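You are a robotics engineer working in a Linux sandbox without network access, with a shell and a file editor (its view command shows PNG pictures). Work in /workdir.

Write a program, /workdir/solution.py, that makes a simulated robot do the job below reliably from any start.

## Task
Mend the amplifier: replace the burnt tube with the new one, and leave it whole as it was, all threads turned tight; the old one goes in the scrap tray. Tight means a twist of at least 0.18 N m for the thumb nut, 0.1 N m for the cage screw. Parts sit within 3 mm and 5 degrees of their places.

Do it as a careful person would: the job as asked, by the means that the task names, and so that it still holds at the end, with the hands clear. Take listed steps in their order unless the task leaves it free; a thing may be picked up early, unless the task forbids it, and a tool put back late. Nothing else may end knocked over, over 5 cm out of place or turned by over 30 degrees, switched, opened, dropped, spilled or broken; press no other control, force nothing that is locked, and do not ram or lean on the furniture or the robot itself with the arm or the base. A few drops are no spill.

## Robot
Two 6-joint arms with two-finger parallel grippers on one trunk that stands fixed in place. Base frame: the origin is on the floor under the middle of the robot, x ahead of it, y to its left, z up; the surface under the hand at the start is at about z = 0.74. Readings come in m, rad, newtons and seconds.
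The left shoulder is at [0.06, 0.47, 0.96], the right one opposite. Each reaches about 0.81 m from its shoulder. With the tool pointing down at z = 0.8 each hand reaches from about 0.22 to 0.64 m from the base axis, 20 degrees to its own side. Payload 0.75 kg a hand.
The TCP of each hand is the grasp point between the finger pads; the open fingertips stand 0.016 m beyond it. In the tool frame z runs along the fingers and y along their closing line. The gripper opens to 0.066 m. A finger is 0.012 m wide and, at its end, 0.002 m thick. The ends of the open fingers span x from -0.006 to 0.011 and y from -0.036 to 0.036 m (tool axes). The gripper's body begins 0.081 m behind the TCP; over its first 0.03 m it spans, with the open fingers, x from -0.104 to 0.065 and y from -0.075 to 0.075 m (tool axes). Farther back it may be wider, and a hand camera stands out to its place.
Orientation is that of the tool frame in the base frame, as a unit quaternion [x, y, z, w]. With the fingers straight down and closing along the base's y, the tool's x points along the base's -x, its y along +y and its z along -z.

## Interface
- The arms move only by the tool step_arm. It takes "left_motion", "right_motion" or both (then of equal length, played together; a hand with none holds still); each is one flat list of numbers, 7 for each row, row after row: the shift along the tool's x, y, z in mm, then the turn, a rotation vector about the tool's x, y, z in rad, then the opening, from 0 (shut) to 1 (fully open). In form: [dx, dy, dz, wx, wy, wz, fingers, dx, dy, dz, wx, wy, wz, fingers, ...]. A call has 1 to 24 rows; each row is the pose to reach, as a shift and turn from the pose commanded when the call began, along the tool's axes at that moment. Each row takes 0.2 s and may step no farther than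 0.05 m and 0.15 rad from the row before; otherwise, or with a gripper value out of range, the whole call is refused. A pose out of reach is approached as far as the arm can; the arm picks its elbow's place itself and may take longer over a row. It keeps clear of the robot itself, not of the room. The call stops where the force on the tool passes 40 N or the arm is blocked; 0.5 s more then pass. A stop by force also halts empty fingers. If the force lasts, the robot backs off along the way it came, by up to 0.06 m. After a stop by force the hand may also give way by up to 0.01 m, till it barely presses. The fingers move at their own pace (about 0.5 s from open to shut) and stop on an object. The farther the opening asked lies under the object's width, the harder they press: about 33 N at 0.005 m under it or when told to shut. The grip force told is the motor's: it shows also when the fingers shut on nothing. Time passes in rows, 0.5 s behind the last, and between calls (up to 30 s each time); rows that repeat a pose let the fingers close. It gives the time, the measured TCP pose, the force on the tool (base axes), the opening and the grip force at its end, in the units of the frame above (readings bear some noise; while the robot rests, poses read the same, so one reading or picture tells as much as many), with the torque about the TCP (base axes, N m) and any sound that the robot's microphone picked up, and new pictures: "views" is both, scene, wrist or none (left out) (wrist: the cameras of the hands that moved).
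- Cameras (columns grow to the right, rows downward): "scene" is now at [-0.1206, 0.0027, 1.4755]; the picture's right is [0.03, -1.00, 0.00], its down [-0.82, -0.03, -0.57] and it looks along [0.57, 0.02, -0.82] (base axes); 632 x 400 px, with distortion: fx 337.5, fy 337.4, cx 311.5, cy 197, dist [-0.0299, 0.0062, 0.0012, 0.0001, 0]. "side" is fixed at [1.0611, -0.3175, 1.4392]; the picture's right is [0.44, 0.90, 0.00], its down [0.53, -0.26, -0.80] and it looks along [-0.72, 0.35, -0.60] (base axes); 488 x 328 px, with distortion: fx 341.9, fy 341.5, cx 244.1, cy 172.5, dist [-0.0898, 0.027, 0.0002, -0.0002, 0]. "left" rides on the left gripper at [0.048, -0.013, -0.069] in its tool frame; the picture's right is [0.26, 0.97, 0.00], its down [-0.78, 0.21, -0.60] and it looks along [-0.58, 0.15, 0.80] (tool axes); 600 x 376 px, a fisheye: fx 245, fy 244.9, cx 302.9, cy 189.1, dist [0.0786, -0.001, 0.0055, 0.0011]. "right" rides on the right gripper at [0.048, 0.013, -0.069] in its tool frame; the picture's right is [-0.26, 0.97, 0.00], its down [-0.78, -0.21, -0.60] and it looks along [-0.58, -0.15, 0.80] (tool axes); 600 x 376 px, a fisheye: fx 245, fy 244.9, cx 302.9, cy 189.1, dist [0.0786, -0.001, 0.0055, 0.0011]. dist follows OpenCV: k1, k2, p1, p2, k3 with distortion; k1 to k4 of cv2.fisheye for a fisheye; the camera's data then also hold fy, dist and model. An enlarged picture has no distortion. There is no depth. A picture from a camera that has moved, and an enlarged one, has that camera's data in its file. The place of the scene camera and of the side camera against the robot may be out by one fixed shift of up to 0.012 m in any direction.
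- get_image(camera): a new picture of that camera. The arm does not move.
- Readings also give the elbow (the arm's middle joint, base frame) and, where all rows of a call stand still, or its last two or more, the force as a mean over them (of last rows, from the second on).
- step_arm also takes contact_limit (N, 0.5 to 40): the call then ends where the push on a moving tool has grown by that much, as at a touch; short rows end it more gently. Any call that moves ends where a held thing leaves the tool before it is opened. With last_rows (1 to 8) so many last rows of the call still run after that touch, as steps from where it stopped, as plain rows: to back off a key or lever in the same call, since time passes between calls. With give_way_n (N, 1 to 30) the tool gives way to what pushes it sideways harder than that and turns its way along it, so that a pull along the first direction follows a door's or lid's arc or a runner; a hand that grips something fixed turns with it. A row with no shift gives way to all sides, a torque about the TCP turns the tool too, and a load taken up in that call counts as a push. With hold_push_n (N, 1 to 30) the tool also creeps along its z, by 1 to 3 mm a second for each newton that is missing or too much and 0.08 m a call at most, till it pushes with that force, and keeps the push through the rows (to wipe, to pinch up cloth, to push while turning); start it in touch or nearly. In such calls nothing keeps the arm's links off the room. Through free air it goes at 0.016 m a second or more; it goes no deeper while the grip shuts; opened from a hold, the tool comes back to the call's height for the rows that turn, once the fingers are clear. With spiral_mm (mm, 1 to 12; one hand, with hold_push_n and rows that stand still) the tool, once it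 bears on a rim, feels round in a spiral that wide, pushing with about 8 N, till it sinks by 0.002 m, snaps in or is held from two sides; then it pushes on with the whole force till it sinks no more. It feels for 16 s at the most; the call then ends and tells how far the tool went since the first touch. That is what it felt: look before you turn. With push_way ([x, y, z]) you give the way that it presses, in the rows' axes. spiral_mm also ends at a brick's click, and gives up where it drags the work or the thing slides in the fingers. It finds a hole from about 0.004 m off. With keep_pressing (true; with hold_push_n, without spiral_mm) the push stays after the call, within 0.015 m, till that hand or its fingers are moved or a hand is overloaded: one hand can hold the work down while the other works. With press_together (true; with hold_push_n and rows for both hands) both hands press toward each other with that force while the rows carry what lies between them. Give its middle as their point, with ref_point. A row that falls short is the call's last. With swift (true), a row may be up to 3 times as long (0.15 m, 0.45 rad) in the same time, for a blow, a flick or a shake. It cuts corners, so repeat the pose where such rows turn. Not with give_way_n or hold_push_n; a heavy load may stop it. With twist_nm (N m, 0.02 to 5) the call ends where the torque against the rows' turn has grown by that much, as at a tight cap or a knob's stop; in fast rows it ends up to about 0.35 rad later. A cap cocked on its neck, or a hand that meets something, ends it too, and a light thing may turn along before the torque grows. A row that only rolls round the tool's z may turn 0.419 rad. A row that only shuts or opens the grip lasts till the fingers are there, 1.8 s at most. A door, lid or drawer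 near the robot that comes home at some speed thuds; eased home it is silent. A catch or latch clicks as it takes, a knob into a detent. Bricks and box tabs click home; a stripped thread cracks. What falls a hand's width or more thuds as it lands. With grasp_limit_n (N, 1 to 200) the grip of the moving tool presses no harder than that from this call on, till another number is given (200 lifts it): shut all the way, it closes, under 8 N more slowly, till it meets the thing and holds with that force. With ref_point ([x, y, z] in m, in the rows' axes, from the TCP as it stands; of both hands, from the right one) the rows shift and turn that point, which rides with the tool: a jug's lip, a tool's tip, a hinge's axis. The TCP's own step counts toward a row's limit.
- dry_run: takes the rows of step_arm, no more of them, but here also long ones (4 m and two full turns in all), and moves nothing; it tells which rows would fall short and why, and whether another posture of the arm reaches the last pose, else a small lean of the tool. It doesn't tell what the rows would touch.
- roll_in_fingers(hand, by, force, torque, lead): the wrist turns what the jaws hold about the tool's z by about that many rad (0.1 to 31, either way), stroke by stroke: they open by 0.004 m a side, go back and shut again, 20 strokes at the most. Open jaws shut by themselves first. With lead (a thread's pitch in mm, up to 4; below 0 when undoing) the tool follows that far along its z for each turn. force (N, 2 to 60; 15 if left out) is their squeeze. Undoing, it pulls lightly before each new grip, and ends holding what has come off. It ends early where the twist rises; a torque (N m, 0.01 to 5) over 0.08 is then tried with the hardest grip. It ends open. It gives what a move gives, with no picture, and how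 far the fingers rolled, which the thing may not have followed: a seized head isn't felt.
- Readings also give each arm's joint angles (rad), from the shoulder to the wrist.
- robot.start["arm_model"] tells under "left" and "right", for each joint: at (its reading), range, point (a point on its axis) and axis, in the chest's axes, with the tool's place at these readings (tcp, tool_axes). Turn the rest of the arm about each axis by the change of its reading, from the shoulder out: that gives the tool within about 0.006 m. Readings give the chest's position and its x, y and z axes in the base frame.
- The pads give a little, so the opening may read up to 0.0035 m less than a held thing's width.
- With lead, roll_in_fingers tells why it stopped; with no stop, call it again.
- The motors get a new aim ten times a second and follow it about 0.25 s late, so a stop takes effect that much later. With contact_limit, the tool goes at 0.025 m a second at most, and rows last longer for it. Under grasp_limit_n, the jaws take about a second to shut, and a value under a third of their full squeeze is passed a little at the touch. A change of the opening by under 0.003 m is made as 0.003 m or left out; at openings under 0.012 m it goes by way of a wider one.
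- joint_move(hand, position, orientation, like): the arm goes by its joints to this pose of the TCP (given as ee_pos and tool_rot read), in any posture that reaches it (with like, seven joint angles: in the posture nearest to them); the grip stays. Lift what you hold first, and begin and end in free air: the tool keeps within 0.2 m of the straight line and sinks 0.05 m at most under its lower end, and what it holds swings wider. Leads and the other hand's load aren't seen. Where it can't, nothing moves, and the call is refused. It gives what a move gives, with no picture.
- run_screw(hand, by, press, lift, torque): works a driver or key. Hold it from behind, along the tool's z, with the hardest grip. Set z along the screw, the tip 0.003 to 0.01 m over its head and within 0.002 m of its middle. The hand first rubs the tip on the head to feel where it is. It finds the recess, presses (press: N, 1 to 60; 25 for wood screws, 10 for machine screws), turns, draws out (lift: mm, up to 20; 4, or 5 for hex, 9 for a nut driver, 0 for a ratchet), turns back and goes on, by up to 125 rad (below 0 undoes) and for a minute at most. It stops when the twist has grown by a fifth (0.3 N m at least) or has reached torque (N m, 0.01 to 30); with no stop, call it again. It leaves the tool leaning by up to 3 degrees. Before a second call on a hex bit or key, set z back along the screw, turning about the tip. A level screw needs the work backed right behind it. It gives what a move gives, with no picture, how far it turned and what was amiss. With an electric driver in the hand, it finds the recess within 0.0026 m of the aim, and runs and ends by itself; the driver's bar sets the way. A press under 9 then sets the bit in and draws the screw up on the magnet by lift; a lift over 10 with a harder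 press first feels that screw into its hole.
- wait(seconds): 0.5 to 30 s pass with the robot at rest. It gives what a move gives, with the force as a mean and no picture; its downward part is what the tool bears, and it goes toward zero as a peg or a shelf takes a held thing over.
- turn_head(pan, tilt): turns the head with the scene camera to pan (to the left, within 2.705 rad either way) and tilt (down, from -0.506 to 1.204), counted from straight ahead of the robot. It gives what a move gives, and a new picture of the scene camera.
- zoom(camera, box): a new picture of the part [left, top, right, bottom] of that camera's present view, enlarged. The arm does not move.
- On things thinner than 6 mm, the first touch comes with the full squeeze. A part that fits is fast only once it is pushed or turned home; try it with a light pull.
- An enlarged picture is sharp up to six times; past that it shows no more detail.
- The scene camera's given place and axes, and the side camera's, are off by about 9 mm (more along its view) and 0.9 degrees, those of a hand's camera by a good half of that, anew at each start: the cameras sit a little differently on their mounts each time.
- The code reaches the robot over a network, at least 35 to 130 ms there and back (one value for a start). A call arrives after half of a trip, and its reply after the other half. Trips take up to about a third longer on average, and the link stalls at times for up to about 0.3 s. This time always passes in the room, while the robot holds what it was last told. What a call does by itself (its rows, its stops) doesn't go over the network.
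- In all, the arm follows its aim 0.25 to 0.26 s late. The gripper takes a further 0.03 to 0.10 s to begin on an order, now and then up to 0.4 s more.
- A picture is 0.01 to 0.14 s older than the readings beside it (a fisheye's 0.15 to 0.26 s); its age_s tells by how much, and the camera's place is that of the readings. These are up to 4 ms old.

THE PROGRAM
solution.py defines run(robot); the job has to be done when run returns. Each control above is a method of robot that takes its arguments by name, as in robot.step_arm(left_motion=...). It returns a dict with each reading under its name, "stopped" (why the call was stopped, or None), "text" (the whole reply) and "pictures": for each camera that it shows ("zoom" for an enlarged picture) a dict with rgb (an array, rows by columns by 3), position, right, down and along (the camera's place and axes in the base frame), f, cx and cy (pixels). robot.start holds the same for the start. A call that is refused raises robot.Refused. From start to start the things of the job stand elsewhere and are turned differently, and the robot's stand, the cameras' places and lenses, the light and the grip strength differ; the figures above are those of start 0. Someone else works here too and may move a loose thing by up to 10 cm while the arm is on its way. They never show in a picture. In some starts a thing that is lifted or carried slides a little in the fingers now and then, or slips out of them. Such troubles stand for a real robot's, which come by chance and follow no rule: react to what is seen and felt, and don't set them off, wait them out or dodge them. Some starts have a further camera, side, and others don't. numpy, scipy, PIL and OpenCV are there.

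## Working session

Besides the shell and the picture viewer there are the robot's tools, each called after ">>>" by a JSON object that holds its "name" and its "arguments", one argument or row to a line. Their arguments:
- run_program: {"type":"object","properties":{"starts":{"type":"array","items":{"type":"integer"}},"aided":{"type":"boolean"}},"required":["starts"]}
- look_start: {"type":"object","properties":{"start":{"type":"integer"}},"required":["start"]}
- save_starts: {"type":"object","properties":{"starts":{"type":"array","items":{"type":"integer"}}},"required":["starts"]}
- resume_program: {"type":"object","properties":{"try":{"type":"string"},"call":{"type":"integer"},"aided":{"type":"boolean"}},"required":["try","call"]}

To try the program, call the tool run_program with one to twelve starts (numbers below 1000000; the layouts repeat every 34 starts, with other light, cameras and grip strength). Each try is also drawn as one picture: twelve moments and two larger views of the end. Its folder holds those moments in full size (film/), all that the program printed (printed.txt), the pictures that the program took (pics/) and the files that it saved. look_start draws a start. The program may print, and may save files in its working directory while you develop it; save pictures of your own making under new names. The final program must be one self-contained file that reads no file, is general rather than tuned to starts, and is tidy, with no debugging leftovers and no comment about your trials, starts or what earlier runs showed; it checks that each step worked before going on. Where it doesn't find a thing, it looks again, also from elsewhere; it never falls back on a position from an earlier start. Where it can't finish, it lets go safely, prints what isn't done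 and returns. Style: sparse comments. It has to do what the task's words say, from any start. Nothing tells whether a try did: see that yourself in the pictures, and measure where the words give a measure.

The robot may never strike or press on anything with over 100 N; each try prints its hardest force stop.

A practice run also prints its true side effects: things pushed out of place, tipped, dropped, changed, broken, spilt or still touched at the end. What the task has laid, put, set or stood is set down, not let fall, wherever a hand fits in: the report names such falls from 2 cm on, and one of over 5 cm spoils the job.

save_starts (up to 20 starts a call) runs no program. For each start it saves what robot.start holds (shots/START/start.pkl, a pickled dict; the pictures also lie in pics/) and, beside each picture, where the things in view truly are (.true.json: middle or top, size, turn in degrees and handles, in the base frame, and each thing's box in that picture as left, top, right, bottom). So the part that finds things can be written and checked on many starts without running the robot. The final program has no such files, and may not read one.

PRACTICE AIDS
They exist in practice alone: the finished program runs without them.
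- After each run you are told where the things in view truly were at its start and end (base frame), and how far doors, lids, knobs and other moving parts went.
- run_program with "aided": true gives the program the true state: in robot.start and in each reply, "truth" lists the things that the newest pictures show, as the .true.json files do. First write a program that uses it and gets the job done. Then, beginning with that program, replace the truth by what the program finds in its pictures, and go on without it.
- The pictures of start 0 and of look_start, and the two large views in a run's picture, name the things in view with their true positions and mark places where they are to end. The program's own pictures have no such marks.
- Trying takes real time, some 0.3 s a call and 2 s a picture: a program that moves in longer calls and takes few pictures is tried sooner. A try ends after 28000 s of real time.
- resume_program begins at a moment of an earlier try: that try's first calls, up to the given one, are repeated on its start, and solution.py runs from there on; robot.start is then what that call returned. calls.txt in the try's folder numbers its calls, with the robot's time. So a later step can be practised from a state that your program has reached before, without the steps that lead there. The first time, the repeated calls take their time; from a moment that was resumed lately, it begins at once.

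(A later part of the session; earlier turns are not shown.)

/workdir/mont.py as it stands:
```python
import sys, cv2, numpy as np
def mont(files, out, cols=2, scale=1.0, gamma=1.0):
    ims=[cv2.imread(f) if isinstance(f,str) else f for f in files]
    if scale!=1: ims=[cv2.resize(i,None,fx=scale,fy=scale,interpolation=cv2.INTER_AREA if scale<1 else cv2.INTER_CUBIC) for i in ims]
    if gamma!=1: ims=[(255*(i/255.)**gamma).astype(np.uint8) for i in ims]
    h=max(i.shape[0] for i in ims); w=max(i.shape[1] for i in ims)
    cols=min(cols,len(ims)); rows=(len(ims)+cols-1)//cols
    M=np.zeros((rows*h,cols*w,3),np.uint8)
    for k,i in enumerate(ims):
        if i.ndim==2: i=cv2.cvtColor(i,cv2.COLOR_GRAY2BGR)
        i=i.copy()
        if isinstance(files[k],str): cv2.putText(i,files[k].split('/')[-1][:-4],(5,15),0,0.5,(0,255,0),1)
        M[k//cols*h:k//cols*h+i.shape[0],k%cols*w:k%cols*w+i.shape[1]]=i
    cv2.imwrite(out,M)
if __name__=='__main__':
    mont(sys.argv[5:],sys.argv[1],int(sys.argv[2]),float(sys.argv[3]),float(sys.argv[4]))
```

```bash
cd /workdir; cat src/f_thread.py src/g_job.py; cat dev/drv.py dev/env.py
```

```text
# ---------------------------------------------------------------- threads

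LEAD = 6 * MM
STROKE = 2.9


class Thread:
    """A screw or nut that one hand turns with its fingers; the seat is the middle of its underside when tight."""

    def __init__(self, arm, seat, width, height):
        self.arm, self.seat, self.width, self.height = arm, seat.copy(), width, height
        self.opening = width + 0.008
        self.upright = arm.leaned(frame(DOWN, seat + Z * 0.004 + TIPS))[:3, :3]
        self.slope = norm(self.upright[:2, 2])
        self.dip = self.slope * np.hypot(width / 2 + 0.002, 0.005)

    def pose(self, roll, tips, rise, forward=0.6 * MM):
        """The hand about the part, which has risen so far, with its fingertips at a height over the seat."""
        pivot = min(rise + 2 * MM, tips + 8 * MM)
        axis = frame(self.upright, self.seat + Z * pivot) @ shift(0, 0, pivot - tips - TIP)
        return self.arm.rolled(axis, roll) @ shift(-forward, 0, 0)

    def feel_seat(self):
        arm = self.arm
        arm.set_grip(self.opening)
        arm.go(self.pose(arm.q[5], 7 * MM, 5 * MM), step=0.012)
        arm.settle(self.pose(arm.q[5], 7 * MM, 5 * MM), 0.7 * MM)
        if arm.sink(self.pose(arm.q[5], -5 * MM, -5 * MM)) < 1 * MM:
            raise Trouble('nothing is under the fingers')
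        corners = [(x, s * (arm.width / 2 + 0.002), TIP) for x in finger_section(TIP, 0)[:2] for s in (1, -1)]
        self.seat[2] = apply(arm.pose, corners)[:, 2].min()

    def take(self, roll, rise, forward=0.6 * MM):
        """Let go, turn the open hand to a roll and grip again."""
        arm = self.arm
        low = 0.8 * MM + 0.55 * rise + 0.6 * self.dip
        clear = max(low, 3 * MM + 1.4 * self.dip)
        if arm.grip == 0:
            arm.push(0)
            arm.set_grip(self.opening)
        if abs(roll - arm.q[5]) > 0.3:
            for _ in range(4):
                if arm.height() - self.seat[2] < clear - 1.2 * MM:
                    arm.steer(self.pose(arm.q[5], clear, rise, forward))
            arm.roll(roll)
        for _ in range(12):
            target = self.pose(roll, low, rise, forward)
            aside = norm((apply(arm.pose, TIPS) - apply(target, TIPS))[:2])
            above = arm.height() - self.seat[2] - low
            if aside < 0.8 * MM and -0.6 * MM - 0.3 * rise < above < 0.8 * MM + 0.3 * rise:
                break
            arm.steer(moved(target, Z * (clear - low) * (aside > 1.5 * MM)))
        arm.set_grip(0)
        if not arm.holds(self.width):
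            raise Trouble(f'the fingers shut to {arm.width / MM:.0f} mm on a part of {self.width / MM:.0f} mm')

    def turn(self, roll, **options):
        self.arm.push(1)
        self.arm.roll(roll, **options)

    def let_go(self, height=0.03):
        self.arm.push(0)
        self.arm.set_grip(self.opening)
        self.arm.go(self.arm.raised(self.arm.pose, height), step=0.012)

    def undo(self, strokes, rise=0.0):
        way = self.arm.chain.spin
        for _ in range(strokes):
            self.take(way * STROKE, rise)
            self.turn(-way * STROKE)
            rise = min(LEAD, rise + STROKE / np.pi * MM)

    def twist(self, angle):
        """Grip anew, turn a little and tell the torque, by how far the last joint is left behind."""
        arm, way = self.arm, self.arm.chain.spin
        self.take(float(np.clip(arm.q[5], -1.9, 1.9)), 0.0, 2 * MM)
        arm.push(0)
        arm.roll(arm.aim[5] + way * angle, step=0.15, hold=1)
        return way * (arm.aim[5] - arm.q[5]) * STIFFNESS[5] - BAND[5] * STIFFNESS[5]

    def do_up(self, torque, rise=LEAD):
        """Turn the part down till it is tight."""
        way = self.arm.chain.spin
        for _ in range(16):
            self.take(-way * STROKE, rise)
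            self.turn(way * STROKE, twist_nm=0.75 * torque)
            rise = max(0.0, rise - (way * self.arm.q[5] + STROKE) / (2 * np.pi) * MM)
            if self.arm.cell.cut and rise < 2 * MM and any(self.twist(0.45) > torque for _ in range(3)):
                return
        raise Trouble('the thread does not come tight')


# ---------------------------------------------------------------- the job

# Left-hand poses (x, y, yaw) for a look over the table; the right hand mirrors them.
SURVEY_POSES = [(0.44, 0.42, -2.2), (0.44, 0.24, -1.2), (0.30, 0.10, -2.4), (0.26, 0.12, -0.9), (0.27, 0.26, -0.3), (0.27, 0.42, 0.5)]
HIGH = 0.98
GROUND = box(shift(0, 0, TABLE), (4000, 4000, 200), (0, 0, -100))
HANDLE, NUT, SCREW, BAR, GLASS, BASE = 0.014, 0.027, 0.011, 0.037, 0.026, 0.033


class Job:
    def __init__(self, robot):
        self.cell = Cell(robot)
        self.left, self.right = self.cell.arms
        self.views, self.amp, self.threads, self.parked = {}, {}, {}, {}

    # ------------------------------------------------------------ getting to know the place

    def calibrate(self):
        cell, views = self.cell, []
        for arm in cell.arms:
            cell.anchor(arm, arm.q + arm.sag(arm.q))
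        for k in range(len(CALIBRATION_POSES)):
            paths = {}
            for arm, index in zip(cell.arms, (k, k - 7)):
                x, y, z, yaw, *lean = CALIBRATION_POSES[index]
                paths[arm] = arm.route(frame(down(arm.sign * yaw, (arm.sign * lean[0], lean[1], 0)), (x, arm.sign * y, z)))
            cell.play(paths, hold=3)
            for arm in cell.arms:
                if arm.adrift:
                    cell.anchor(arm, arm.q + arm.sag(arm.q))
                views.append(cell.look(arm))
        self.views = {arm: [view for view in views if view.owner is arm] for arm in cell.arms}
        masks = {arm: own_parts(own) for arm, own in self.views.items()}
        if fit_errors(cell.arms, views, pair_up(views, [features(view, masks[view.owner]) for view in views])) < 1500:
            raise Trouble('the pictures have too little in common')

    def rest(self, arm):
        arm.travel(frame(down(-0.5 * arm.sign), (0.3, 0.38 * arm.sign, 1.06)), HIGH + 0.03)

    def survey(self, arm):
        """New pictures of a hand's side of the table."""
        self.rest(self.right if arm is self.left else self.left)
        arm.set_grip(OPEN)
        self.views[arm] = []
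        for x, y, yaw in SURVEY_POSES:
            upright = down(arm.sign * yaw)
            arm.travel(arm.leaned(frame(rot(upright[:, 1] * 0.3) @ upright, (x, arm.sign * y, 1.05))), HIGH + 0.03, hold=2)
            self.views[arm].append(self.cell.look(arm))

    def nearest_views(self, arm, point, count=6):
        shown = [v for v in self.views[arm] if v.inside(v.project(point), 30) and not v.hides(point[None])[0]]
        return sorted(shown, key=lambda v: norm(v.eye - point))[:count]

    def find_amp(self):
        amp, merit = find_cage(self.views[self.left] + self.views[self.right], STRAP)
        if merit < 0.04:
            for arm in self.cell.arms:
                self.survey(arm)
            raise Trouble('the amplifier is not in sight')
        for arm in self.cell.arms:
            views = self.nearest_views(arm, amp[:3, 3])
            self.amp[arm] = fit(cage_shape, amp, views, (6, 6, 5), (0, 0, 2), 0.7)[0] if len(views) > 1 else amp

    def look_round(self, arm, shape, guess, top, radius, reach=6, rolls=(-2.1, 0.0, 2.1)):
        """Find a round part from above, from sides that cancel the camera's own error."""
        point, views = apply(guess, Z * top * MM), []
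        for roll in sorted(rolls, key=lambda r: -r * np.sign(arm.q[5])):
            hover = arm.over(point + Z * 0.022, roll)
            if views:
                arm.roll(roll, hold=1)
            elif norm((hover - arm.pose)[:2, 3]) < 0.02:
                arm.go(arm.rolled(hover, arm.q[5]))
                arm.roll(roll, hold=1)
            else:
                arm.travel(hover, HIGH, hold=2)
            views.append(self.cell.zoom(arm, point, radius + reach * MM))
        pose, merit = sight(shape, guess, views, reach, top)
        return pose if merit > 0.2 else None

    # ------------------------------------------------------------ screws

    def thread_of(self, post):
        """Bring the better placed hand over a screw."""
        lean = lambda arm: norm(arm.leaned(frame(DOWN, (self.amp[arm] @ POSTS[post])[:3, 3] + TIPS))[:2, 2]) + 1e-3 * (arm.sign > 0) * (2 * post - 1)
        arm = min(self.cell.arms, key=lean)
        self.rest(self.right if arm is self.left else self.left)
        arm.set_grip(0.04)
        head = self.look_round(arm, screw_shape, self.amp[arm] @ POSTS[post], 4, 0.008)
        if head is None:
            raise Trouble('a cage screw is not in sight')
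        thread = Thread(arm, head[:3, 3], SCREW, 0.004)
        thread.feel_seat()
        return thread

    def rise_of(self, thread, shape, top):
        """How far a part stands over its seat."""
        thread.arm.set_grip(thread.opening + 0.02)
        pose = self.look_round(thread.arm, shape, shift(*thread.seat) @ shift(0, 0, LEAD / 2), top, thread.width * 0.7, 4)
        if pose is None:
            raise Trouble('a threaded part is not in sight')
        return pose[2, 3] - thread.seat[2]

    def undo_screw(self, post):
        thread = self.threads[post] = self.thread_of(post)
        thread.undo(8)
        thread.let_go()
        print(self.rise_of(thread, screw_shape, 4))

    def undo_left_screw(self):
        self.undo_screw(0)

    def undo_right_screw(self):
        self.undo_screw(1)

    def do_left_screw(self):
        self.do_screw(0)

    def do_right_screw(self):
        self.do_screw(1)

    def do_screw(self, post):
        thread = self.threads[post]
        arm = thread.arm
        self.rest(self.right if arm is self.left else self.left)
        print(self.rise_of(thread, screw_shape, 4))
        arm.set_grip(thread.opening)
        arm.go(thread.pose(arm.q[5], 13 * MM, LEAD), step=0.012)
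        arm.settle(thread.pose(arm.q[5], 13 * MM, LEAD), 0.7 * MM)
        thread.do_up(0.125)
        thread.let_go()
        print(self.rise_of(thread, screw_shape, 4))
# development driver: logs, overlays, checkpoints
exec(open('/workdir/dev/env.py').read())
import traceback, inspect, io
class Bot:
    def __init__(s,robot): s.robot=robot; s.start=robot.start; s.Refused=robot.Refused; s.n=0; s.clock=robot.start['clock']; s.last=robot.start; s.job=None; s.truth={}
    def __getattr__(s,name):
        def f(**kw):
            r=getattr(s.robot,name)(**kw); s.n+=1; s.clock=r.get('clock',s.clock); s.last=r
            for t in r.get('truth') or []: s.truth.setdefault(t['name'],[]); s.truth[t['name']]=[x for x in s.truth[t['name']] if x[0]==s.n]+[(s.n,t)]
            who=[f.function for f in inspect.stack(0)[2:8] if '/src/' in f.filename and f.function not in ('play','drive','call')][:3]
            if name=='step_arm':
                for a in s.job.cell.arms:
                    if a.side+'_motion' in kw:
                        a.read(r); LOG.write(f"{s.n} {s.clock:.1f} {a.side[0]} {'<'.join(who)} n={len(kw[a.side+'_motion'])//7} tip={(apply(a.pose,TIPS)*1000).round(1)} tilt={np.degrees(a.pose[:2,2]).round(1)} q6={a.q[5]:.3f} bend={a.q[2]-a.chain.straight:.2f} w={a.width*1000:.1f} sq={a.squeeze:.0f} F={a.force} {extra(r)}\n")
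            else: LOG.write(f"{s.n} {s.clock:.1f} {name} {'<'.join(who)} {extra(r)[:200] if name not in ('zoom','get_image') else ''}\n")
            LOG.flush()
            return r
        return f
def note(*a):
    LOG.write('# '+' '.join(str(x) for x in a)+'\n')
_fit=sol.fit; FITS=[]
def fit_logged(shape,pose,views,shifts,turns=(0,0,0),grain=0.2,**k):
    M,q=_fit(shape,pose,views,shifts,turns,grain,**k); g=gap(pose,M); name=getattr(shape,'__name__','shape'); i=len(FITS)
    note(f'fit{i} {name} v={len(views)} at {(M[:3,3]*1000).round(1)} moved {(g[:3]*1000).round(1)} {np.degrees(g[3:]).round(1)} merit {q:.2f}')
    for j,v in enumerate(views[:3]):
        try: cv2.imwrite(f'f/{i:03d}_{j}.jpg',draw(v,shape,M,300,label=f'{i} {name[:-6]} {q:.2f}'))
        except Exception as e: note('draw',e)
    for v in views:
        if not hasattr(v,'vid'): v.vid=len(SHOTS); keep(v.vid,v)
    FITS.append(dict(name=name,guess=pose,pose=M,merit=q,views=[v.vid for v in views],shifts=shifts,turns=turns,grain=grain))
    return M,q
sol.fit=fit_logged; sol.note=note
def save(job,bot,name):
    class P(pickle.Pickler):
        def persistent_id(s,o): return 'bot' if o is bot else None
    for vs in job.views.values():
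        for v in vs: v.cache={}
    with open(f'ck_{bot.clock:.1f}_{name}.pkl','wb') as f: P(f).dump(job)
def restore(bot):
    n=start_no(); fs=[f for f in sorted(_g.glob(f'/workdir/runs/*_start{n}/ck_*.pkl')) if abs(float(os.path.basename(f).split('_')[1])-bot.clock)<0.26]
    class U(pickle.Unpickler):
        def persistent_load(s,i): return bot
    job=U(open(fs[-1],'rb')).load(); print('restored',fs[-1])
    for vs in job.views.values():
        for v in vs: v.__dict__.pop('vid',None)
    return job
def stages(robot,names,after=None):
    global LOG,BOT
    LOG=open('log.txt','w'); os.makedirs('f',exist_ok=True); bot=BOT=Bot(robot); t0=time.time()
    job=bot.job=restore(bot) if bot.clock>0 else sol.Job(bot)
    try:
        for name in names:
            label=name if isinstance(name,str) else name.__name__
            note('=====',label); getattr(job,name)() if isinstance(name,str) else name(job)
            job.cell.call('wait',seconds=0.5); save(job,bot,label); print(f'{label} ok t={bot.clock:.0f} n={bot.n} real={time.time()-t0:.0f}')
    except Exception as e:
        tb=traceback.extract_tb(e.__traceback__); print('FAILED',repr(e),f't={bot.clock:.0f} n={bot.n}',[f'{f.name}:{f.lineno}' for f in tb[1:]])
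    finally:
        pickle.dump(SHOTS,open('shots.pkl','wb')); pickle.dump(FITS,open('fits.pkl','wb'))
import glob as _g, pickle, sys, time, os
import types
sol=types.ModuleType('sol'); sys.modules['sol']=sol
for _f in sorted(_g.glob('/workdir/src/[a-y]_*.py')): exec(compile(open(_f).read(),_f,'exec'),sol.__dict__)
globals().update({k:v for k,v in sol.__dict__.items() if not k.startswith('__')})
np.set_printoptions(precision=4,suppress=True,linewidth=170)
class Rec:
    def __init__(s,robot):
        s.robot=robot; s.log=[('start',{},robot.start)]; s.Refused=robot.Refused; s.start=robot.start
    def __getattr__(s,name):
        def f(**kw):
            r=getattr(s.robot,name)(**kw); s.log.append((name,kw,r)); return r
        return f
    def save(s,fn='log.pkl'): pickle.dump(s.log,open(fn,'wb'))
def rundir(n): return _g.glob(f'/workdir/runs/{n:03d}_*')[0]
def load(n,name='log.pkl'): return pickle.load(open(rundir(n)+'/'+name,'rb'))
def truth(start):
    import json; out={}
    for f in _g.glob(f'/workdir/shots/{start%34}/pics/*.true.json'):
        for t in json.load(open(f))['things']:
            n=t['name']
            if n=='tube' and t['tilt']>10: n='new tube'
            out[n]=t
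    return out
def start_no(): return int(os.getcwd().split('start')[-1].split('_')[0])
SHOTS={}
def keep(name,v):
    SHOTS[name]=dict(rgb=v.rgb,focal=v.focal,centre=v.centre,model=v.model,dist=v.dist,pose=v.pose.copy(),tool=v.owner.pose if hasattr(v.owner,'pose') else None); 
    os.makedirs('s',exist_ok=True); cv2.imwrite(f's/{name}.png',v.rgb[...,::-1]); return v
def shot(d):
    p=dict(rgb=d['rgb'],f=d['focal'][0],fy=d['focal'][1],cx=d['centre'][0],cy=d['centre'][1],model=d['model'],dist=d['dist'],right=d['pose'][:3,0],down=d['pose'][:3,1],along=d['pose'][:3,2],position=d['pose'][:3,3])
    v=View(p); v.tool=d['tool']; return v
def shots(n): return {k:shot(d) for k,d in load(n,'shots.pkl').items()}
def quick(robot,n=None,anchor=True):
    n=start_no() if n is None else n
    rb=Rec(robot); now=robot.start; resumed=now['clock']>0
    if resumed: rb.start=pickle.load(open(f'/workdir/shots/{n}/start.pkl','rb'))
    cell=Cell(rb); cell.reply=now
    for a,e in zip(cell.arms,pickle.load(open(f'/workdir/dev/cal/{n}.pkl','rb'))): a.errors=e; a.read(now); a.grip=min(1,a.width/OPEN) if a.squeeze<3 else 0
    for a in cell.arms:
        a.aim=a.q+a.sag(a.q)
        if anchor: cell.anchor(a,a.aim)
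    return rb,cell
def roll(arm,q6,step=0.4,**o):
    a=arm.aim.copy(); n=int(np.ceil(abs(q6-a[5])/step)); path=[np.r_[a[:5],t] for t in np.linspace(a[5],q6,max(n,1)+1)[1:]]
    return arm.cell.play({arm:path},**o)
def done(rb): rb.save(); pickle.dump(SHOTS,open('shots.pkl','wb'))
def aim_at(arm,point,eye_dir,dist,roll=0):
    """tool pose with the camera looking at point from direction eye_dir, gripper body as high as possible"""
    z=-unit(eye_dir); best=None
    for a in np.arange(0,6.28,0.1):
        x=unit(np.cross(z,Z+1e-3*X)); x=rot(z*a)@x; C=frame(np.c_[x,np.cross(z,x),z],np.array(point)-z*dist); M=C@inv(arm.mount); m=arm.chain.margin(arm.joints_for(M))
        if m>0.05 and (best is None or M[2,3]>best[0]): best=(M[2,3],M)
    return best[1]
def ortho(v,M,xr,yr,px=600,grid=None,gamma=0.7,label=''):
    """view on the xy-plane of frame M; ranges in mm; x to the right, y down"""
    s=px/max(xr[1]-xr[0],yr[1]-yr[0]); xs=xr[0]+np.arange(int((xr[1]-xr[0])*s))/s; ys=yr[0]+np.arange(int((yr[1]-yr[0])*s))/s
    P=np.stack([*np.meshgrid(xs,ys),np.zeros((len(ys),len(xs)))],-1)*MM
    uv=v.project(apply(M,P)).astype(np.float32); im=cv2.remap(v.rgb[...,::-1].copy(),uv,None,cv2.INTER_CUBIC); im=(255*(im/255.)**gamma).astype(np.uint8)
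    if grid:
        o=im.copy()
        for x in np.arange(np.ceil(xr[0]/grid)*grid,xr[1],grid): i=int(round((x-xr[0])*s)); cv2.line(o,(i,0),(i,9999),(0,255,0),1); cv2.putText(im,f'{x:g}',(i+2,10),0,0.35,(0,255,255),1); cv2.putText(o,f'{x:g}',(i+2,10),0,0.35,(0,255,255),1)
        for y in np.arange(np.ceil(yr[0]/grid)*grid,yr[1],grid): i=int(round((y-yr[0])*s)); cv2.line(o,(0,i),(9999,i),(0,255,0),1); cv2.putText(im,f'{y:g}',(2,i-2),0,0.35,(0,255,255),1); cv2.putText(o,f'{y:g}',(2,i-2),0,0.35,(0,255,255),1)
        im=cv2.addWeighted(im,0.72,o,0.28,0)
    cv2.putText(im,label,(30,im.shape[0]-8),0,0.5,(255,255,0),1)
    return im
sys.path.insert(0,'/workdir')
from mont import mont
def plane(p,x,y): return frame(np.c_[x,y,np.cross(x,y)],p)
def crop(v,c,r=40,px=480,gamma=0.6):
    im=v.rgb[...,::-1] if hasattr(v,'rgb') else v; s=px/(2*r)
    xs=c[0]-r+np.arange(px)/s; ys=c[1]-r+np.arange(px)/s
    o=cv2.remap(im.copy(),np.stack(np.meshgrid(xs,ys),-1).astype(np.float32),None,cv2.INTER_CUBIC); o=(255*(o/255.)**gamma).astype(np.uint8); g=10 if r<=60 else 50
    for x in np.arange(np.ceil(xs[0]/g)*g,xs[-1],g):
        i=int(round((x-xs[0])*s)); cv2.putText(o,f'{x:g}',(i+1,10),0,0.35,(0,255,255),1)
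        for y in np.arange(np.ceil(ys[0]/g)*g,ys[-1],g):
            j=int(round((y-ys[0])*s)); cv2.circle(o,(i,j),1,(0,255,0),-1); cv2.putText(o,f'{y:g}',(0,j-1),0,0.35,(0,255,255),1)
    return o
def scene_zoom(cell,point,radius,name,cam='scene'):
    lens=View(cell.robot.start['pictures'][cam]); uv=lens.project(np.array(point)+radius*np.vstack([lens.pose[:3,:2].T,-lens.pose[:3,:2].T]))
    r=cell.call('zoom',camera=cam,box=[int(v) for v in (*uv.min(0),*uv.max(0))]); return keep(name,View(r['pictures']['zoom']))
def extra(r):
    return ' | '.join(l for l in r['text'].split('\n') if not l.startswith(('clock','left_','right_','chest','head','left joints','right joints')))
def st(a,tag='',r=None):
    print(f'{tag:10s} t={a.cell.reply["clock"]:.0f} tip',(apply(a.pose,[0,0,0.0162])*1000).round(1),'tilt',np.degrees(a.pose[:2,2]).round(1),f'q6={a.q[5]:.2f} w={a.width*1000:.1f} sq={a.squeeze}',a.force,a.moment,(r['stopped'] or '') if r else '',extra(r) if r else '')
def tr(r,name): return [(t['centre'],t['yaw'],t['tilt']) for t in r.get('truth',[]) if t['name']==name]
def pack(v):
    return dict(rgb=v.rgb,focal=v.focal,centre=v.centre,model=v.model,dist=v.dist,pose=v.pose.copy(),tool=v.tool,opening=getattr(v,'opening',0.066),side=getattr(v.owner,'side',None))
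def shot(d):
    p=dict(rgb=d['rgb'],f=d['focal'][0],fy=d['focal'][1],cx=d['centre'][0],cy=d['centre'][1],model=d['model'],dist=d['dist'],right=d['pose'][:3,0],down=d['pose'][:3,1],along=d['pose'][:3,2],position=d['pose'][:3,3])
    v=View(p); v.tool=d['tool']; v.opening=d.get('opening',0.066); v.side=d.get('side'); return v
def keep(name,v):
    SHOTS[name]=pack(v); return v
def runs(n): return sorted(_g.glob(f'/workdir/runs/{n:03d}_*'),key=lambda d:int(d.split('start')[-1]))
def shots_in(d): return {k:shot(x) for k,x in pickle.load(open(d+'/shots.pkl','rb')).items()}
def draw(v,shape,pose,px=400,margin=1.5,gamma=0.7,label='',old=None):
    P=apply(pose,shape(apply(inv(pose),v.eye))[:,:3]); uv=v.project(P); hid=v.hides(P)
    c=(uv.min(0)+uv.max(0))/2; r=max((uv.max(0)-uv.min(0)).max()/2*margin,12); s=px/(2*r)
    xs=c[0]-r+np.arange(px)/s; ys=c[1]-r+np.arange(px)/s
    o=cv2.remap(v.rgb[...,::-1].copy(),np.stack(np.meshgrid(xs,ys),-1).astype(np.float32),None,cv2.INTER_CUBIC); o=(255*(o/255.)**gamma).astype(np.uint8)
    for q,h in zip((uv-c+r)*s,hid): cv2.circle(o,(int(q[0]*16),int(q[1]*16)),18,(255,0,255) if h else (0,255,0),-1,cv2.LINE_AA,4)
    cv2.putText(o,label,(3,13),0,0.45,(0,255,255),1); return o
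```

```bash
cd /workdir; cat src/c_calib.py; ls runs | tail -22; cut -c1-190 runs/025_start69/log.txt | sed -n 45,130p
```

```text
# ---------------------------------------------------------------- self-calibration

# Left-hand poses (x, y, z, yaw, lean about x, lean about y); the right hand mirrors them.
CALIBRATION_POSES = [
    (0.43, 0.17, 1.07, 0.7, -0.3, 0.3), (0.27, 0.37, 1.09, 0.5, -0.7, -0.3), (0.45, 0.22, 1.10, 0.4, -0.6, 0.4),
    (0.27, 0.19, 1.06, -0.2, 0.2, -0.4), (0.34, 0.30, 1.06, -0.5, 0.0, 0.0), (0.23, 0.19, 1.09, -0.7, 0.2, -0.6),
    (0.43, 0.17, 1.07, -1.3, -0.4, 0.4), (0.47, 0.42, 1.07, -1.5, -0.5, -0.1), (0.46, 0.21, 1.16, -1.6, 0.3, -0.6),
    (0.46, 0.22, 1.07, -1.8, -0.6, 0.4), (0.22, 0.26, 1.10, -2.0, -0.6, -0.6), (0.25, 0.19, 1.12, -2.3, 0.2, -0.6),
    (0.23, 0.40, 1.08, -2.4, 0.1, -0.6), (0.46, 0.33, 1.07, -2.6, -0.4, 0.4)]
ERROR_SPREAD = np.array([0.05] * 6 + [0.006] * 3 + [0.008] * 3)


def own_parts(views):
    """Mask of what stays put in a hand camera: the fingers and the dark rim."""
    stack = np.stack([v.grey / v.grey.mean() for v in views])
    still = (np.percentile(stack, 80, axis=0) < 0.85).astype(np.uint8)
    return cv2.dilate(cv2.morphologyEx(still, cv2.MORPH_OPEN, np.ones((3, 3))), np.ones((9, 9)))


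def features(view, mask):
    big = cv2.resize(view.grey, None, fx=2, fy=2, interpolation=cv2.INTER_CUBIC)
    big = np.clip(big * 200 / np.percentile(big, 97), 0, 255).astype(np.uint8)
    sift = cv2.SIFT_create(1500, contrastThreshold=0.015, enable_precise_upscale=True)
    spots, marks = sift.detectAndCompute(big, 255 * (1 - cv2.resize(mask, None, fx=2, fy=2)))
    if marks is None:
        return np.zeros((0, 3)), np.zeros((0, 128), np.float32)
    uv = (np.array([s.pt for s in spots]) - 0.5) / 2
    return view.bearings(uv), np.sqrt(marks / marks.sum(1, keepdims=True))


def pair_up(views, found):
    """Bearings of the same spots in pairs of views."""
    pairs = []
    for i, (rays_a, marks_a) in enumerate(found):
        for j, (rays_b, marks_b) in enumerate(found[:i]):
            if min(len(rays_a), len(rays_b)) < 20 or norm(views[i].eye - views[j].eye) < 0.04:
                continue
            likeness = marks_a @ marks_b.T
            best = likeness.argmax(1)
            top = np.partition(likeness, -2, axis=1)
            keep = (1 - top[:, -1] < 0.6 * (1 - top[:, -2])) & (likeness.argmax(0)[best] == np.arange(len(best)))
            a, b = rays_a[keep], rays_b[best[keep]]
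            pairs += [np.c_[np.full(len(a), i), np.full(len(a), j), a, b]]
    pairs = np.concatenate(pairs)
    return pairs[:, 0].astype(int), pairs[:, 1].astype(int), pairs[:, 2:5], pairs[:, 5:]


def fit_errors(arms, views, pairs):
    """Set the joint and camera-mount errors that make matched rays meet; tells how many do."""
    i, j, a, b = pairs

    def misses(errors):
        for arm, e in zip(arms, errors.reshape(2, 12)):
            arm.errors = e.copy()
        poses = np.array([v.owner.camera_pose(v) for v in views])
        da = np.einsum('nij,nj->ni', poses[i, :3, :3], a)
        db = np.einsum('nij,nj->ni', poses[j, :3, :3], b)
        base = unit(poses[j, :3, 3] - poses[i, :3, 3])
        na, nb = np.cross(base, da), np.cross(base, db)
        parallax = ((da - db) * base).sum(1)
        return (na * db).sum(1) / np.sqrt((na * na).sum(1) + (nb * nb).sum(1) + 1e-4), parallax

    errors, prior = np.zeros(24), np.tile(ERROR_SPREAD, 2) ** -2.0
    for scale in np.r_[np.geomspace(0.06, 0.002, 16), [0.002] * 4]:
        J = np.stack([misses(errors + 1e-5 * e)[0] for e in np.eye(24)], 1)
        miss, parallax = misses(errors)
        J = (J - miss[:, None]) / 1e-5
        weight = (parallax > -2 * scale) / (1 + (miss / scale) ** 2) ** 2 / scale ** 2 / 20
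        H = J.T @ (J * weight[:, None]) + np.diag(prior)
        errors -= np.linalg.solve(H, J.T @ (weight * miss) + prior * errors)
    good = np.abs(misses(errors)[0]) < 0.003
    for view in views:
        view.update()
    return good.sum()
018_start0
019_start0
020_start0
021_start0
022_start0
023_start0
024_start36
024_start37
024_start38
024_start39
024_start41
024_start43
024_start45
024_start48
024_start49
024_start55
024_start61
024_start65
025_start68
025_start69
025_start72
025_start83
33 44.6 get_image look<calibrate 
34 48.6 l calibrate n=16 tip=[ 228.5  251.2 1089.9] tilt=[ 30.3 -30.5] q6=-0.813 bend=2.12 w=65.9 sq=0 F=[ 5.2 -7.2  8.9] 
34 48.6 r calibrate n=16 tip=[ 276.7 -192.5 1044. ] tilt=[ 21.9 -11. ] q6=0.999 bend=1.49 w=65.9 sq=0 F=[ 8.1 14.4  6.2] 
35 48.6 get_image look<calibrate 
36 48.6 get_image look<calibrate 
37 51.7 l calibrate n=12 tip=[ 258.7  192.1 1105. ] tilt=[31.8 10.8] q6=-1.021 bend=1.42 w=65.9 sq=0 F=[ -3.   14.4 -10.3] 
37 51.7 r calibrate n=12 tip=[ 338.9 -300.2 1043.7] tilt=[ 0.1 -0.1] q6=0.052 bend=1.50 w=65.9 sq=0 F=[12.5  9.4  6.1] 
38 51.7 get_image look<calibrate 
39 51.7 get_image look<calibrate 
40 54.6 l calibrate n=11 tip=[ 239.4  401.5 1066.3] tilt=[32.2  5.2] q6=-1.418 bend=2.10 w=65.9 sq=0 F=[ 1.2 -9.4  8.4] 
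40 54.6 r calibrate n=11 tip=[ 239.8 -194.3 1076.8] tilt=[ 32.  -10.6] q6=0.684 bend=1.55 w=65.9 sq=0 F=[1.5 5.  5.9] 
41 54.6 get_image look<calibrate 
42 54.6 get_image look<calibrate 
43 59.0 l calibrate n=18 tip=[ 453.1  324.8 1056. ] tilt=[-21.5 -21.7] q6=-2.334 bend=0.84 w=65.9 sq=0 F=[-23.7   1.5 -10.6] 
43 59.0 r calibrate n=18 tip=[ 423.9 -164.9 1056.4] tilt=[-21.5  21.7] q6=-0.698 bend=0.68 w=65.9 sq=0 F=[-18.3  -8.6  -7.6] 
44 59.0 get_image look<calibrate 
45 59.0 get_image look<calibrate 
46 74.3 wait  
# ===== find_amp
# fit0 cage_shape v=4 at [360.6 -40.5 917.7] moved [ 1.6 -0.5 -2.3] [0.  0.  0.7] merit 0.55
# fit1 cage_shape v=6 at [358.5 -39.2 917.7] moved [-0.5  0.8 -2.3] [ 0.  0. -0.] merit 0.59
47 76.7 wait  
# ===== undo_left_screw
48 79.3 r go<travel<rest n=10 tip=[ 300.9 -378.2 1044. ] tilt=[0.  0.2] q6=-0.188 bend=1.72 w=65.9 sq=0 F=[10.7  4.9  7.3] 
49 80.3 l set_grip<thread_of<undo_screw n=1 tip=[ 456.1  322.9 1055.6] tilt=[-21.1 -23. ] q6=-2.338 bend=0.83 w=40.0 sq=0 F=[-16.3   1.2  -5.8] 
50 83.7 l go<travel<look_round n=14 tip=[360.6  67.2 944.9] tilt=[ 0.  -0.1] q6=-2.101 bend=0.93 w=40.0 sq=0 F=[-5.7  8.2 -0.4] 
51 83.7 zoom zoom<look_round<thread_of 
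52 85.7 l roll<look_round<thread_of n=7 tip=[359.9  67.4 943. ] tilt=[ 0. -0.] q6=-0.001 bend=0.93 w=40.0 sq=0 F=[0.3 1.8 2.7] 
53 85.7 zoom zoom<look_round<thread_of 
54 87.8 l roll<look_round<thread_of n=7 tip=[359.8  67.3 941.9] tilt=[0. 0.] q6=2.096 bend=0.93 w=40.0 sq=0 F=[ 5.2 -8.4  8.3] 
55 87.8 zoom zoom<look_round<thread_of 
# fit2 screw_shape v=1 at [359.3  66.2 917.7] moved [-1.  -1.3  0. ] [0. 0. 0.] merit 0.66
# fit3 screw_shape v=1 at [360.9  67.2 917.7] moved [ 0.7 -0.3  0. ] [0. 0. 0.] merit 0.75
# fit4 screw_shape v=1 at [359.4  67.8 917.7] moved [-0.9  0.3  0. ] [0. 0. 0.] merit 0.73
# fit5 screw_shape v=1 at [359.8  66.4 919.3] moved [-0.  -0.7  0. ] [0. 0. 0.] merit 0.67
# fit6 screw_shape v=1 at [360.5  67.5 919.3] moved [0.6 0.5 0. ] [0. 0. 0.] merit 0.77
# fit7 screw_shape v=1 at [359.2  67.2 919.3] moved [-0.7  0.2  0. ] [0. 0. 0.] merit 0.74
56 88.9 l set_grip<feel_seat<thread_of n=1 tip=[359.7  67.6 941.6] tilt=[0.  0.1] q6=2.096 bend=0.93 w=18.9 sq=0 F=[ 1.2 -0.4  3.5] 
57 89.9 l go<feel_seat<thread_of n=2 tip=[359.9  67.8 929.3] tilt=[-0.  -0.1] q6=2.095 bend=0.97 w=18.9 sq=0 F=[ 2.8 -4.8  7.1] 
58 90.7 l steer<settle<feel_seat n=1 tip=[360.6  67.3 926.2] tilt=[ 0.3 -0.2] q6=2.095 bend=0.98 w=18.9 sq=0 F=[ 7.3 -9.8  6.2] 
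59 91.4 l steer<settle<feel_seat n=1 tip=[359.9  68.1 926.2] tilt=[ 0.1 -0. ] q6=2.096 bend=0.98 w=18.9 sq=0 F=[-8.2 12.4 -4.8] 
60 92.2 l steer<sink<feel_seat n=1 tip=[360.5  67.3 926.3] tilt=[ 0.2 -0.2] q6=2.096 bend=0.98 w=18.9 sq=0 F=[-3.4  5.1  1.9] 
61 93.0 l steer<sink<feel_seat n=1 tip=[359.8  67.5 924.2] tilt=[-0.2 -0.1] q6=2.094 bend=0.98 w=18.9 sq=0 F=[-3.3  4.5  2.3] 
62 93.8 l steer<sink<feel_seat n=1 tip=[360.2  67.5 921.7] tilt=[-0.1 -0.1] q6=2.094 bend=0.98 w=18.9 sq=0 F=[ 4.1 -5.2  6.8] 
63 94.5 l steer<sink<feel_seat n=1 tip=[359.5  67.6 919.7] tilt=[-0.   0.2] q6=2.094 bend=0.99 w=18.9 sq=0 F=[ 0.3 -0.4  4.6] 
64 95.3 l steer<sink<feel_seat n=1 tip=[360.   67.3 918. ] tilt=[0.1 0. ] q6=2.093 bend=0.99 w=19.2 sq=0 F=[ 2.  -4.8  9.7] 
65 96.1 l steer<sink<feel_seat n=1 tip=[360.1  67.3 918. ] tilt=[-0.  -0.1] q6=2.091 bend=0.99 w=19.2 sq=1 F=[ 5.9 -8.6 14.5] 
66 96.8 l steer<sink<feel_seat n=1 tip=[360.1  67.3 918. ] tilt=[ 0.1 -0.2] q6=2.091 bend=1.00 w=19.6 sq=2 F=[ 10.2 -14.   18.6] 
67 97.6 l steer<sink<feel_seat n=1 tip=[360.3  67.2 918.1] tilt=[ 0.3 -0.3] q6=2.095 bend=1.00 w=19.6 sq=2 F=[ 0.8  0.2 15.8] 
68 98.6 l steer<take<undo n=2 tip=[358.6  69.  918.1] tilt=[-0.1  0.2] q6=2.100 bend=1.00 w=18.9 sq=0 F=[-8.5 10.7 -7. ] 
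69 99.4 l steer<take<undo n=1 tip=[359.7  68.3 920.3] tilt=[-0.1 -0.1] q6=2.098 bend=0.99 w=18.9 sq=0 F=[-10.7  11.6  -6.5] 
70 102.5 l roll<take<undo n=13 tip=[361.8  67.  923.7] tilt=[ 0.3 -0.3] q6=-2.884 bend=0.98 w=18.9 sq=0 F=[ 1.8 -0.1  1.7] 
71 103.5 l steer<take<undo n=1 tip=[358.8  67.1 920.2] tilt=[-0.2 -0.3] q6=-2.911 bend=0.99 w=18.9 sq=0 F=[ 3.4 -4.2  2.1] 
72 104.3 l steer<take<undo n=1 tip=[359.   66.6 919.7] tilt=[ 0.1 -0.3] q6=-2.901 bend=1.00 w=18.9 sq=0 F=[ 8.  -9.7  5.9] 
73 105.1 l steer<take<undo n=1 tip=[358.8  67.1 917.9] tilt=[ 0.  -0.2] q6=-2.901 bend=1.00 w=18.9 sq=0 F=[  5.5 -10.7   6.6] 
74 105.8 l steer<take<undo n=1 tip=[359.   67.6 918.1] tilt=[ 0.2 -0. ] q6=-2.896 bend=1.00 w=18.9 sq=0 F=[-9.1  9.6 -4.9] 
75 106.6 l steer<take<undo n=1 tip=[359.5  68.7 918.3] tilt=[-0.2 -0.1] q6=-2.901 bend=1.00 w=18.9 sq=0 F=[-10.5  12.3  -5.2] 
76 107.4 l steer<take<undo n=1 tip=[360.4  67.3 920.1] tilt=[ 0.2 -0.2] q6=-2.901 bend=0.99 w=18.9 sq=0 F=[-6.9 10.5 -3.8] 
77 108.2 l steer<take<undo n=1 tip=[359.6  66.3 920.3] tilt=[ 0.2 -0.4] q6=-2.901 bend=0.99 w=18.9 sq=0 F=[ 5.6 -6.5  3.8] 
78 109.0 l steer<take<undo n=1 tip=[358.5  67.  918.2] tilt=[ 0.1 -0.2] q6=-2.900 bend=1.00 w=18.9 sq=0 F=[  8.6 -11.2   7. ] 
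79 109.8 l steer<take<undo n=1 tip=[358.8  68.  918.1] tilt=[-0.1 -0.1] q6=-2.900 bend=1.00 w=18.9 sq=0 F=[-10.9  13.5  -6.1] 
80 110.5 l steer<take<undo n=1 tip=[359.   68.  918.3] tilt=[-0.1 -0.1] q6=-2.900 bend=1.00 w=18.9 sq=0 F=[-9.7 12.9 -4.9] 
81 111.5 l set_grip<take<undo n=1 tip=[358.8  67.6 918.4] tilt=[-0.1 -0.1] q6=-2.900 bend=1.00 w=9.6 sq=33 F=[-9.6 14.   0.2] 
82 112.3 l push<turn<undo n=1 tip=[358.8  67.7 918.3] tilt=[-0.  -0.1] q6=-2.899 bend=1.00 w=9.6 sq=33 F=[ 2.4 -2.   7.3] 
83 115.8 l roll<turn<undo n=15 tip=[359.3  68.1 919. ] tilt=[ 0.1 -0.1] q6=2.885 bend=1.00 w=9.6 sq=33 F=[ 4.1 -5.7  8.2] 
84 116.6 l push<take<undo n=1 tip=[359.3  68.  919. ] tilt=[ 0.  -0.1] q6=2.886 bend=1.00 w=9.6 sq=34 F=[  7.5 -11.9   5.5] 
85 118.4 l set_grip<take<undo n=1 tip=[358.8  68.5 919.1] tilt=[0. 0.] q6=2.886 bend=1.00 w=19.6 sq=0 F=[-9.  11.8 -5. ] 
86 119.2 l steer<take<undo n=1 tip=[358.6  68.5 919.8] tilt=[-0.   0.1] q6=2.886 bend=1.00 w=19.6 sq=0 F=[-8.9 12.3 -7.5] 
87 120.0 l steer<take<undo n=1 tip=[358.7  67.9 920.4] tilt=[-0.1 -0.1] q6=2.886 bend=1.00 w=19.6 sq=0 F=[-8.9 11.1 -6.6] 
88 123.7 l roll<take<undo n=15 tip=[360.7  66.7 921.9] tilt=[ 0.1 -0.6] q6=-2.893 bend=0.99 w=19.6 sq=0 F=[ 2.1 -2.6 -0.8] 
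89 124.4 l steer<take<undo n=1 tip=[359.   67.5 919.9] tilt=[ 0.3 -0. ] q6=-2.902 bend=1.00 w=19.6 sq=0 F=[ 5.8 -7.7  1.1] 
90 125.4 l set_grip<take<undo n=1 tip=[358.8  67.6 920. ] tilt=[ 0.2 -0. ] q6=-2.902 bend=1.00 w=9.2 sq=33 F=[ 0.4  0.3 -0.4] 
91 126.2 l push<turn<undo n=1 tip=[358.8  67.6 920. ] tilt=[ 0.2 -0. ] q6=-2.902 bend=1.00 w=9.2 sq=33 F=[0.2 0.9 2.8] 
92 129.8 l roll<turn<undo n=15 tip=[359.2  67.9 920.7] tilt=[ 0.5 -0. ] q6=2.891 bend=1.00 w=9.2 sq=34 F=[0.3 0.5 5.3] 
93 130.7 l push<take<undo n=2 tip=[359.1  67.9 920.7] tilt=[0.5 0.1] q6=2.896 bend=1.00 w=9.2 sq=33 F=[ 5.8 -8.5  2.9] 
94 132.5 l set_grip<take<undo n=1 tip=[358.7  68.4 921.1] tilt=[0.5 0.2] q6=2.896 bend=1.00 w=19.2 sq=0 F=[-7.6  9.8 -4. ] 
95 136.1 l roll<take<undo n=15 tip=[359.2  68.3 920.2] tilt=[0.5 0.1] q6=-2.889 bend=1.00 w=19.2 sq=0 F=[ 1.7 -2.8 -0.9] 
96 136.9 l steer<take<undo n=1 tip=[358.2  68.  920.2] tilt=[ 0.2 -0. ] q6=-2.903 bend=1.00 w=19.2 sq=0 F=[ 4.3 -6.7  2.2] 
97 137.8 l steer<take<undo n=1 tip=[359.8  67.  920.1] tilt=[ 0.1 -0.7] q6=-2.901 bend=1.00 w=19.2 sq=0 F=[  7.8 -10.9   3.7] 
98 138.9 l set_grip<take<undo n=1 tip=[360.   66.5 918.9] tilt=[ 0.2 -0.9] q6=-2.899 bend=1.01 w=9.6 sq=34 F=[  9.9 -13.7   5.3] 
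99 139.7 l push<turn<undo n=1 tip=[360.   66.5 919. ] tilt=[ 0.2 -0.9] q6=-2.899 bend=1.01 w=9.6 sq=33 F=[ 5.6 -6.4  5.7] 
100 143.5 l roll<turn<undo n=15 tip=[359.9  66.4 919.5] tilt=[ 0.3 -1. ] q6=2.897 bend=1.01 w=9.6 sq=33 F=[ 2.5 -1.6  5.4] 
101 144.2 l push<take<undo n=1 tip=[360.   66.3 919.5] tilt=[ 0.4 -1. ] q6=2.901 bend=1.01 w=9.6 sq=33 F=[ 5.9 -8.4  2.8] 
102 145.7 l set_grip<take<undo n=1 tip=[359.6  66.8 919.6] tilt=[ 0.3 -0.9] q6=2.901 bend=1.01 w=19.6 sq=0 F=[-8.2 11.2 -3.8] 
103 146.4 l steer<take<undo n=1 tip=[359.4  68.3 920.2] tilt=[ 0.2 -0.5] q6=2.898 bend=1.01 w=19.6 sq=0 F=[-9.2 12.8 -6.8] 
104 150.1 l roll<take<undo n=15 tip=[359.4  68.3 921.7] tilt=[ 0.2 -0.4] q6=-2.894 bend=1.00 w=19.6 sq=0 F=[-2.8  3.3 -3.4] 
```

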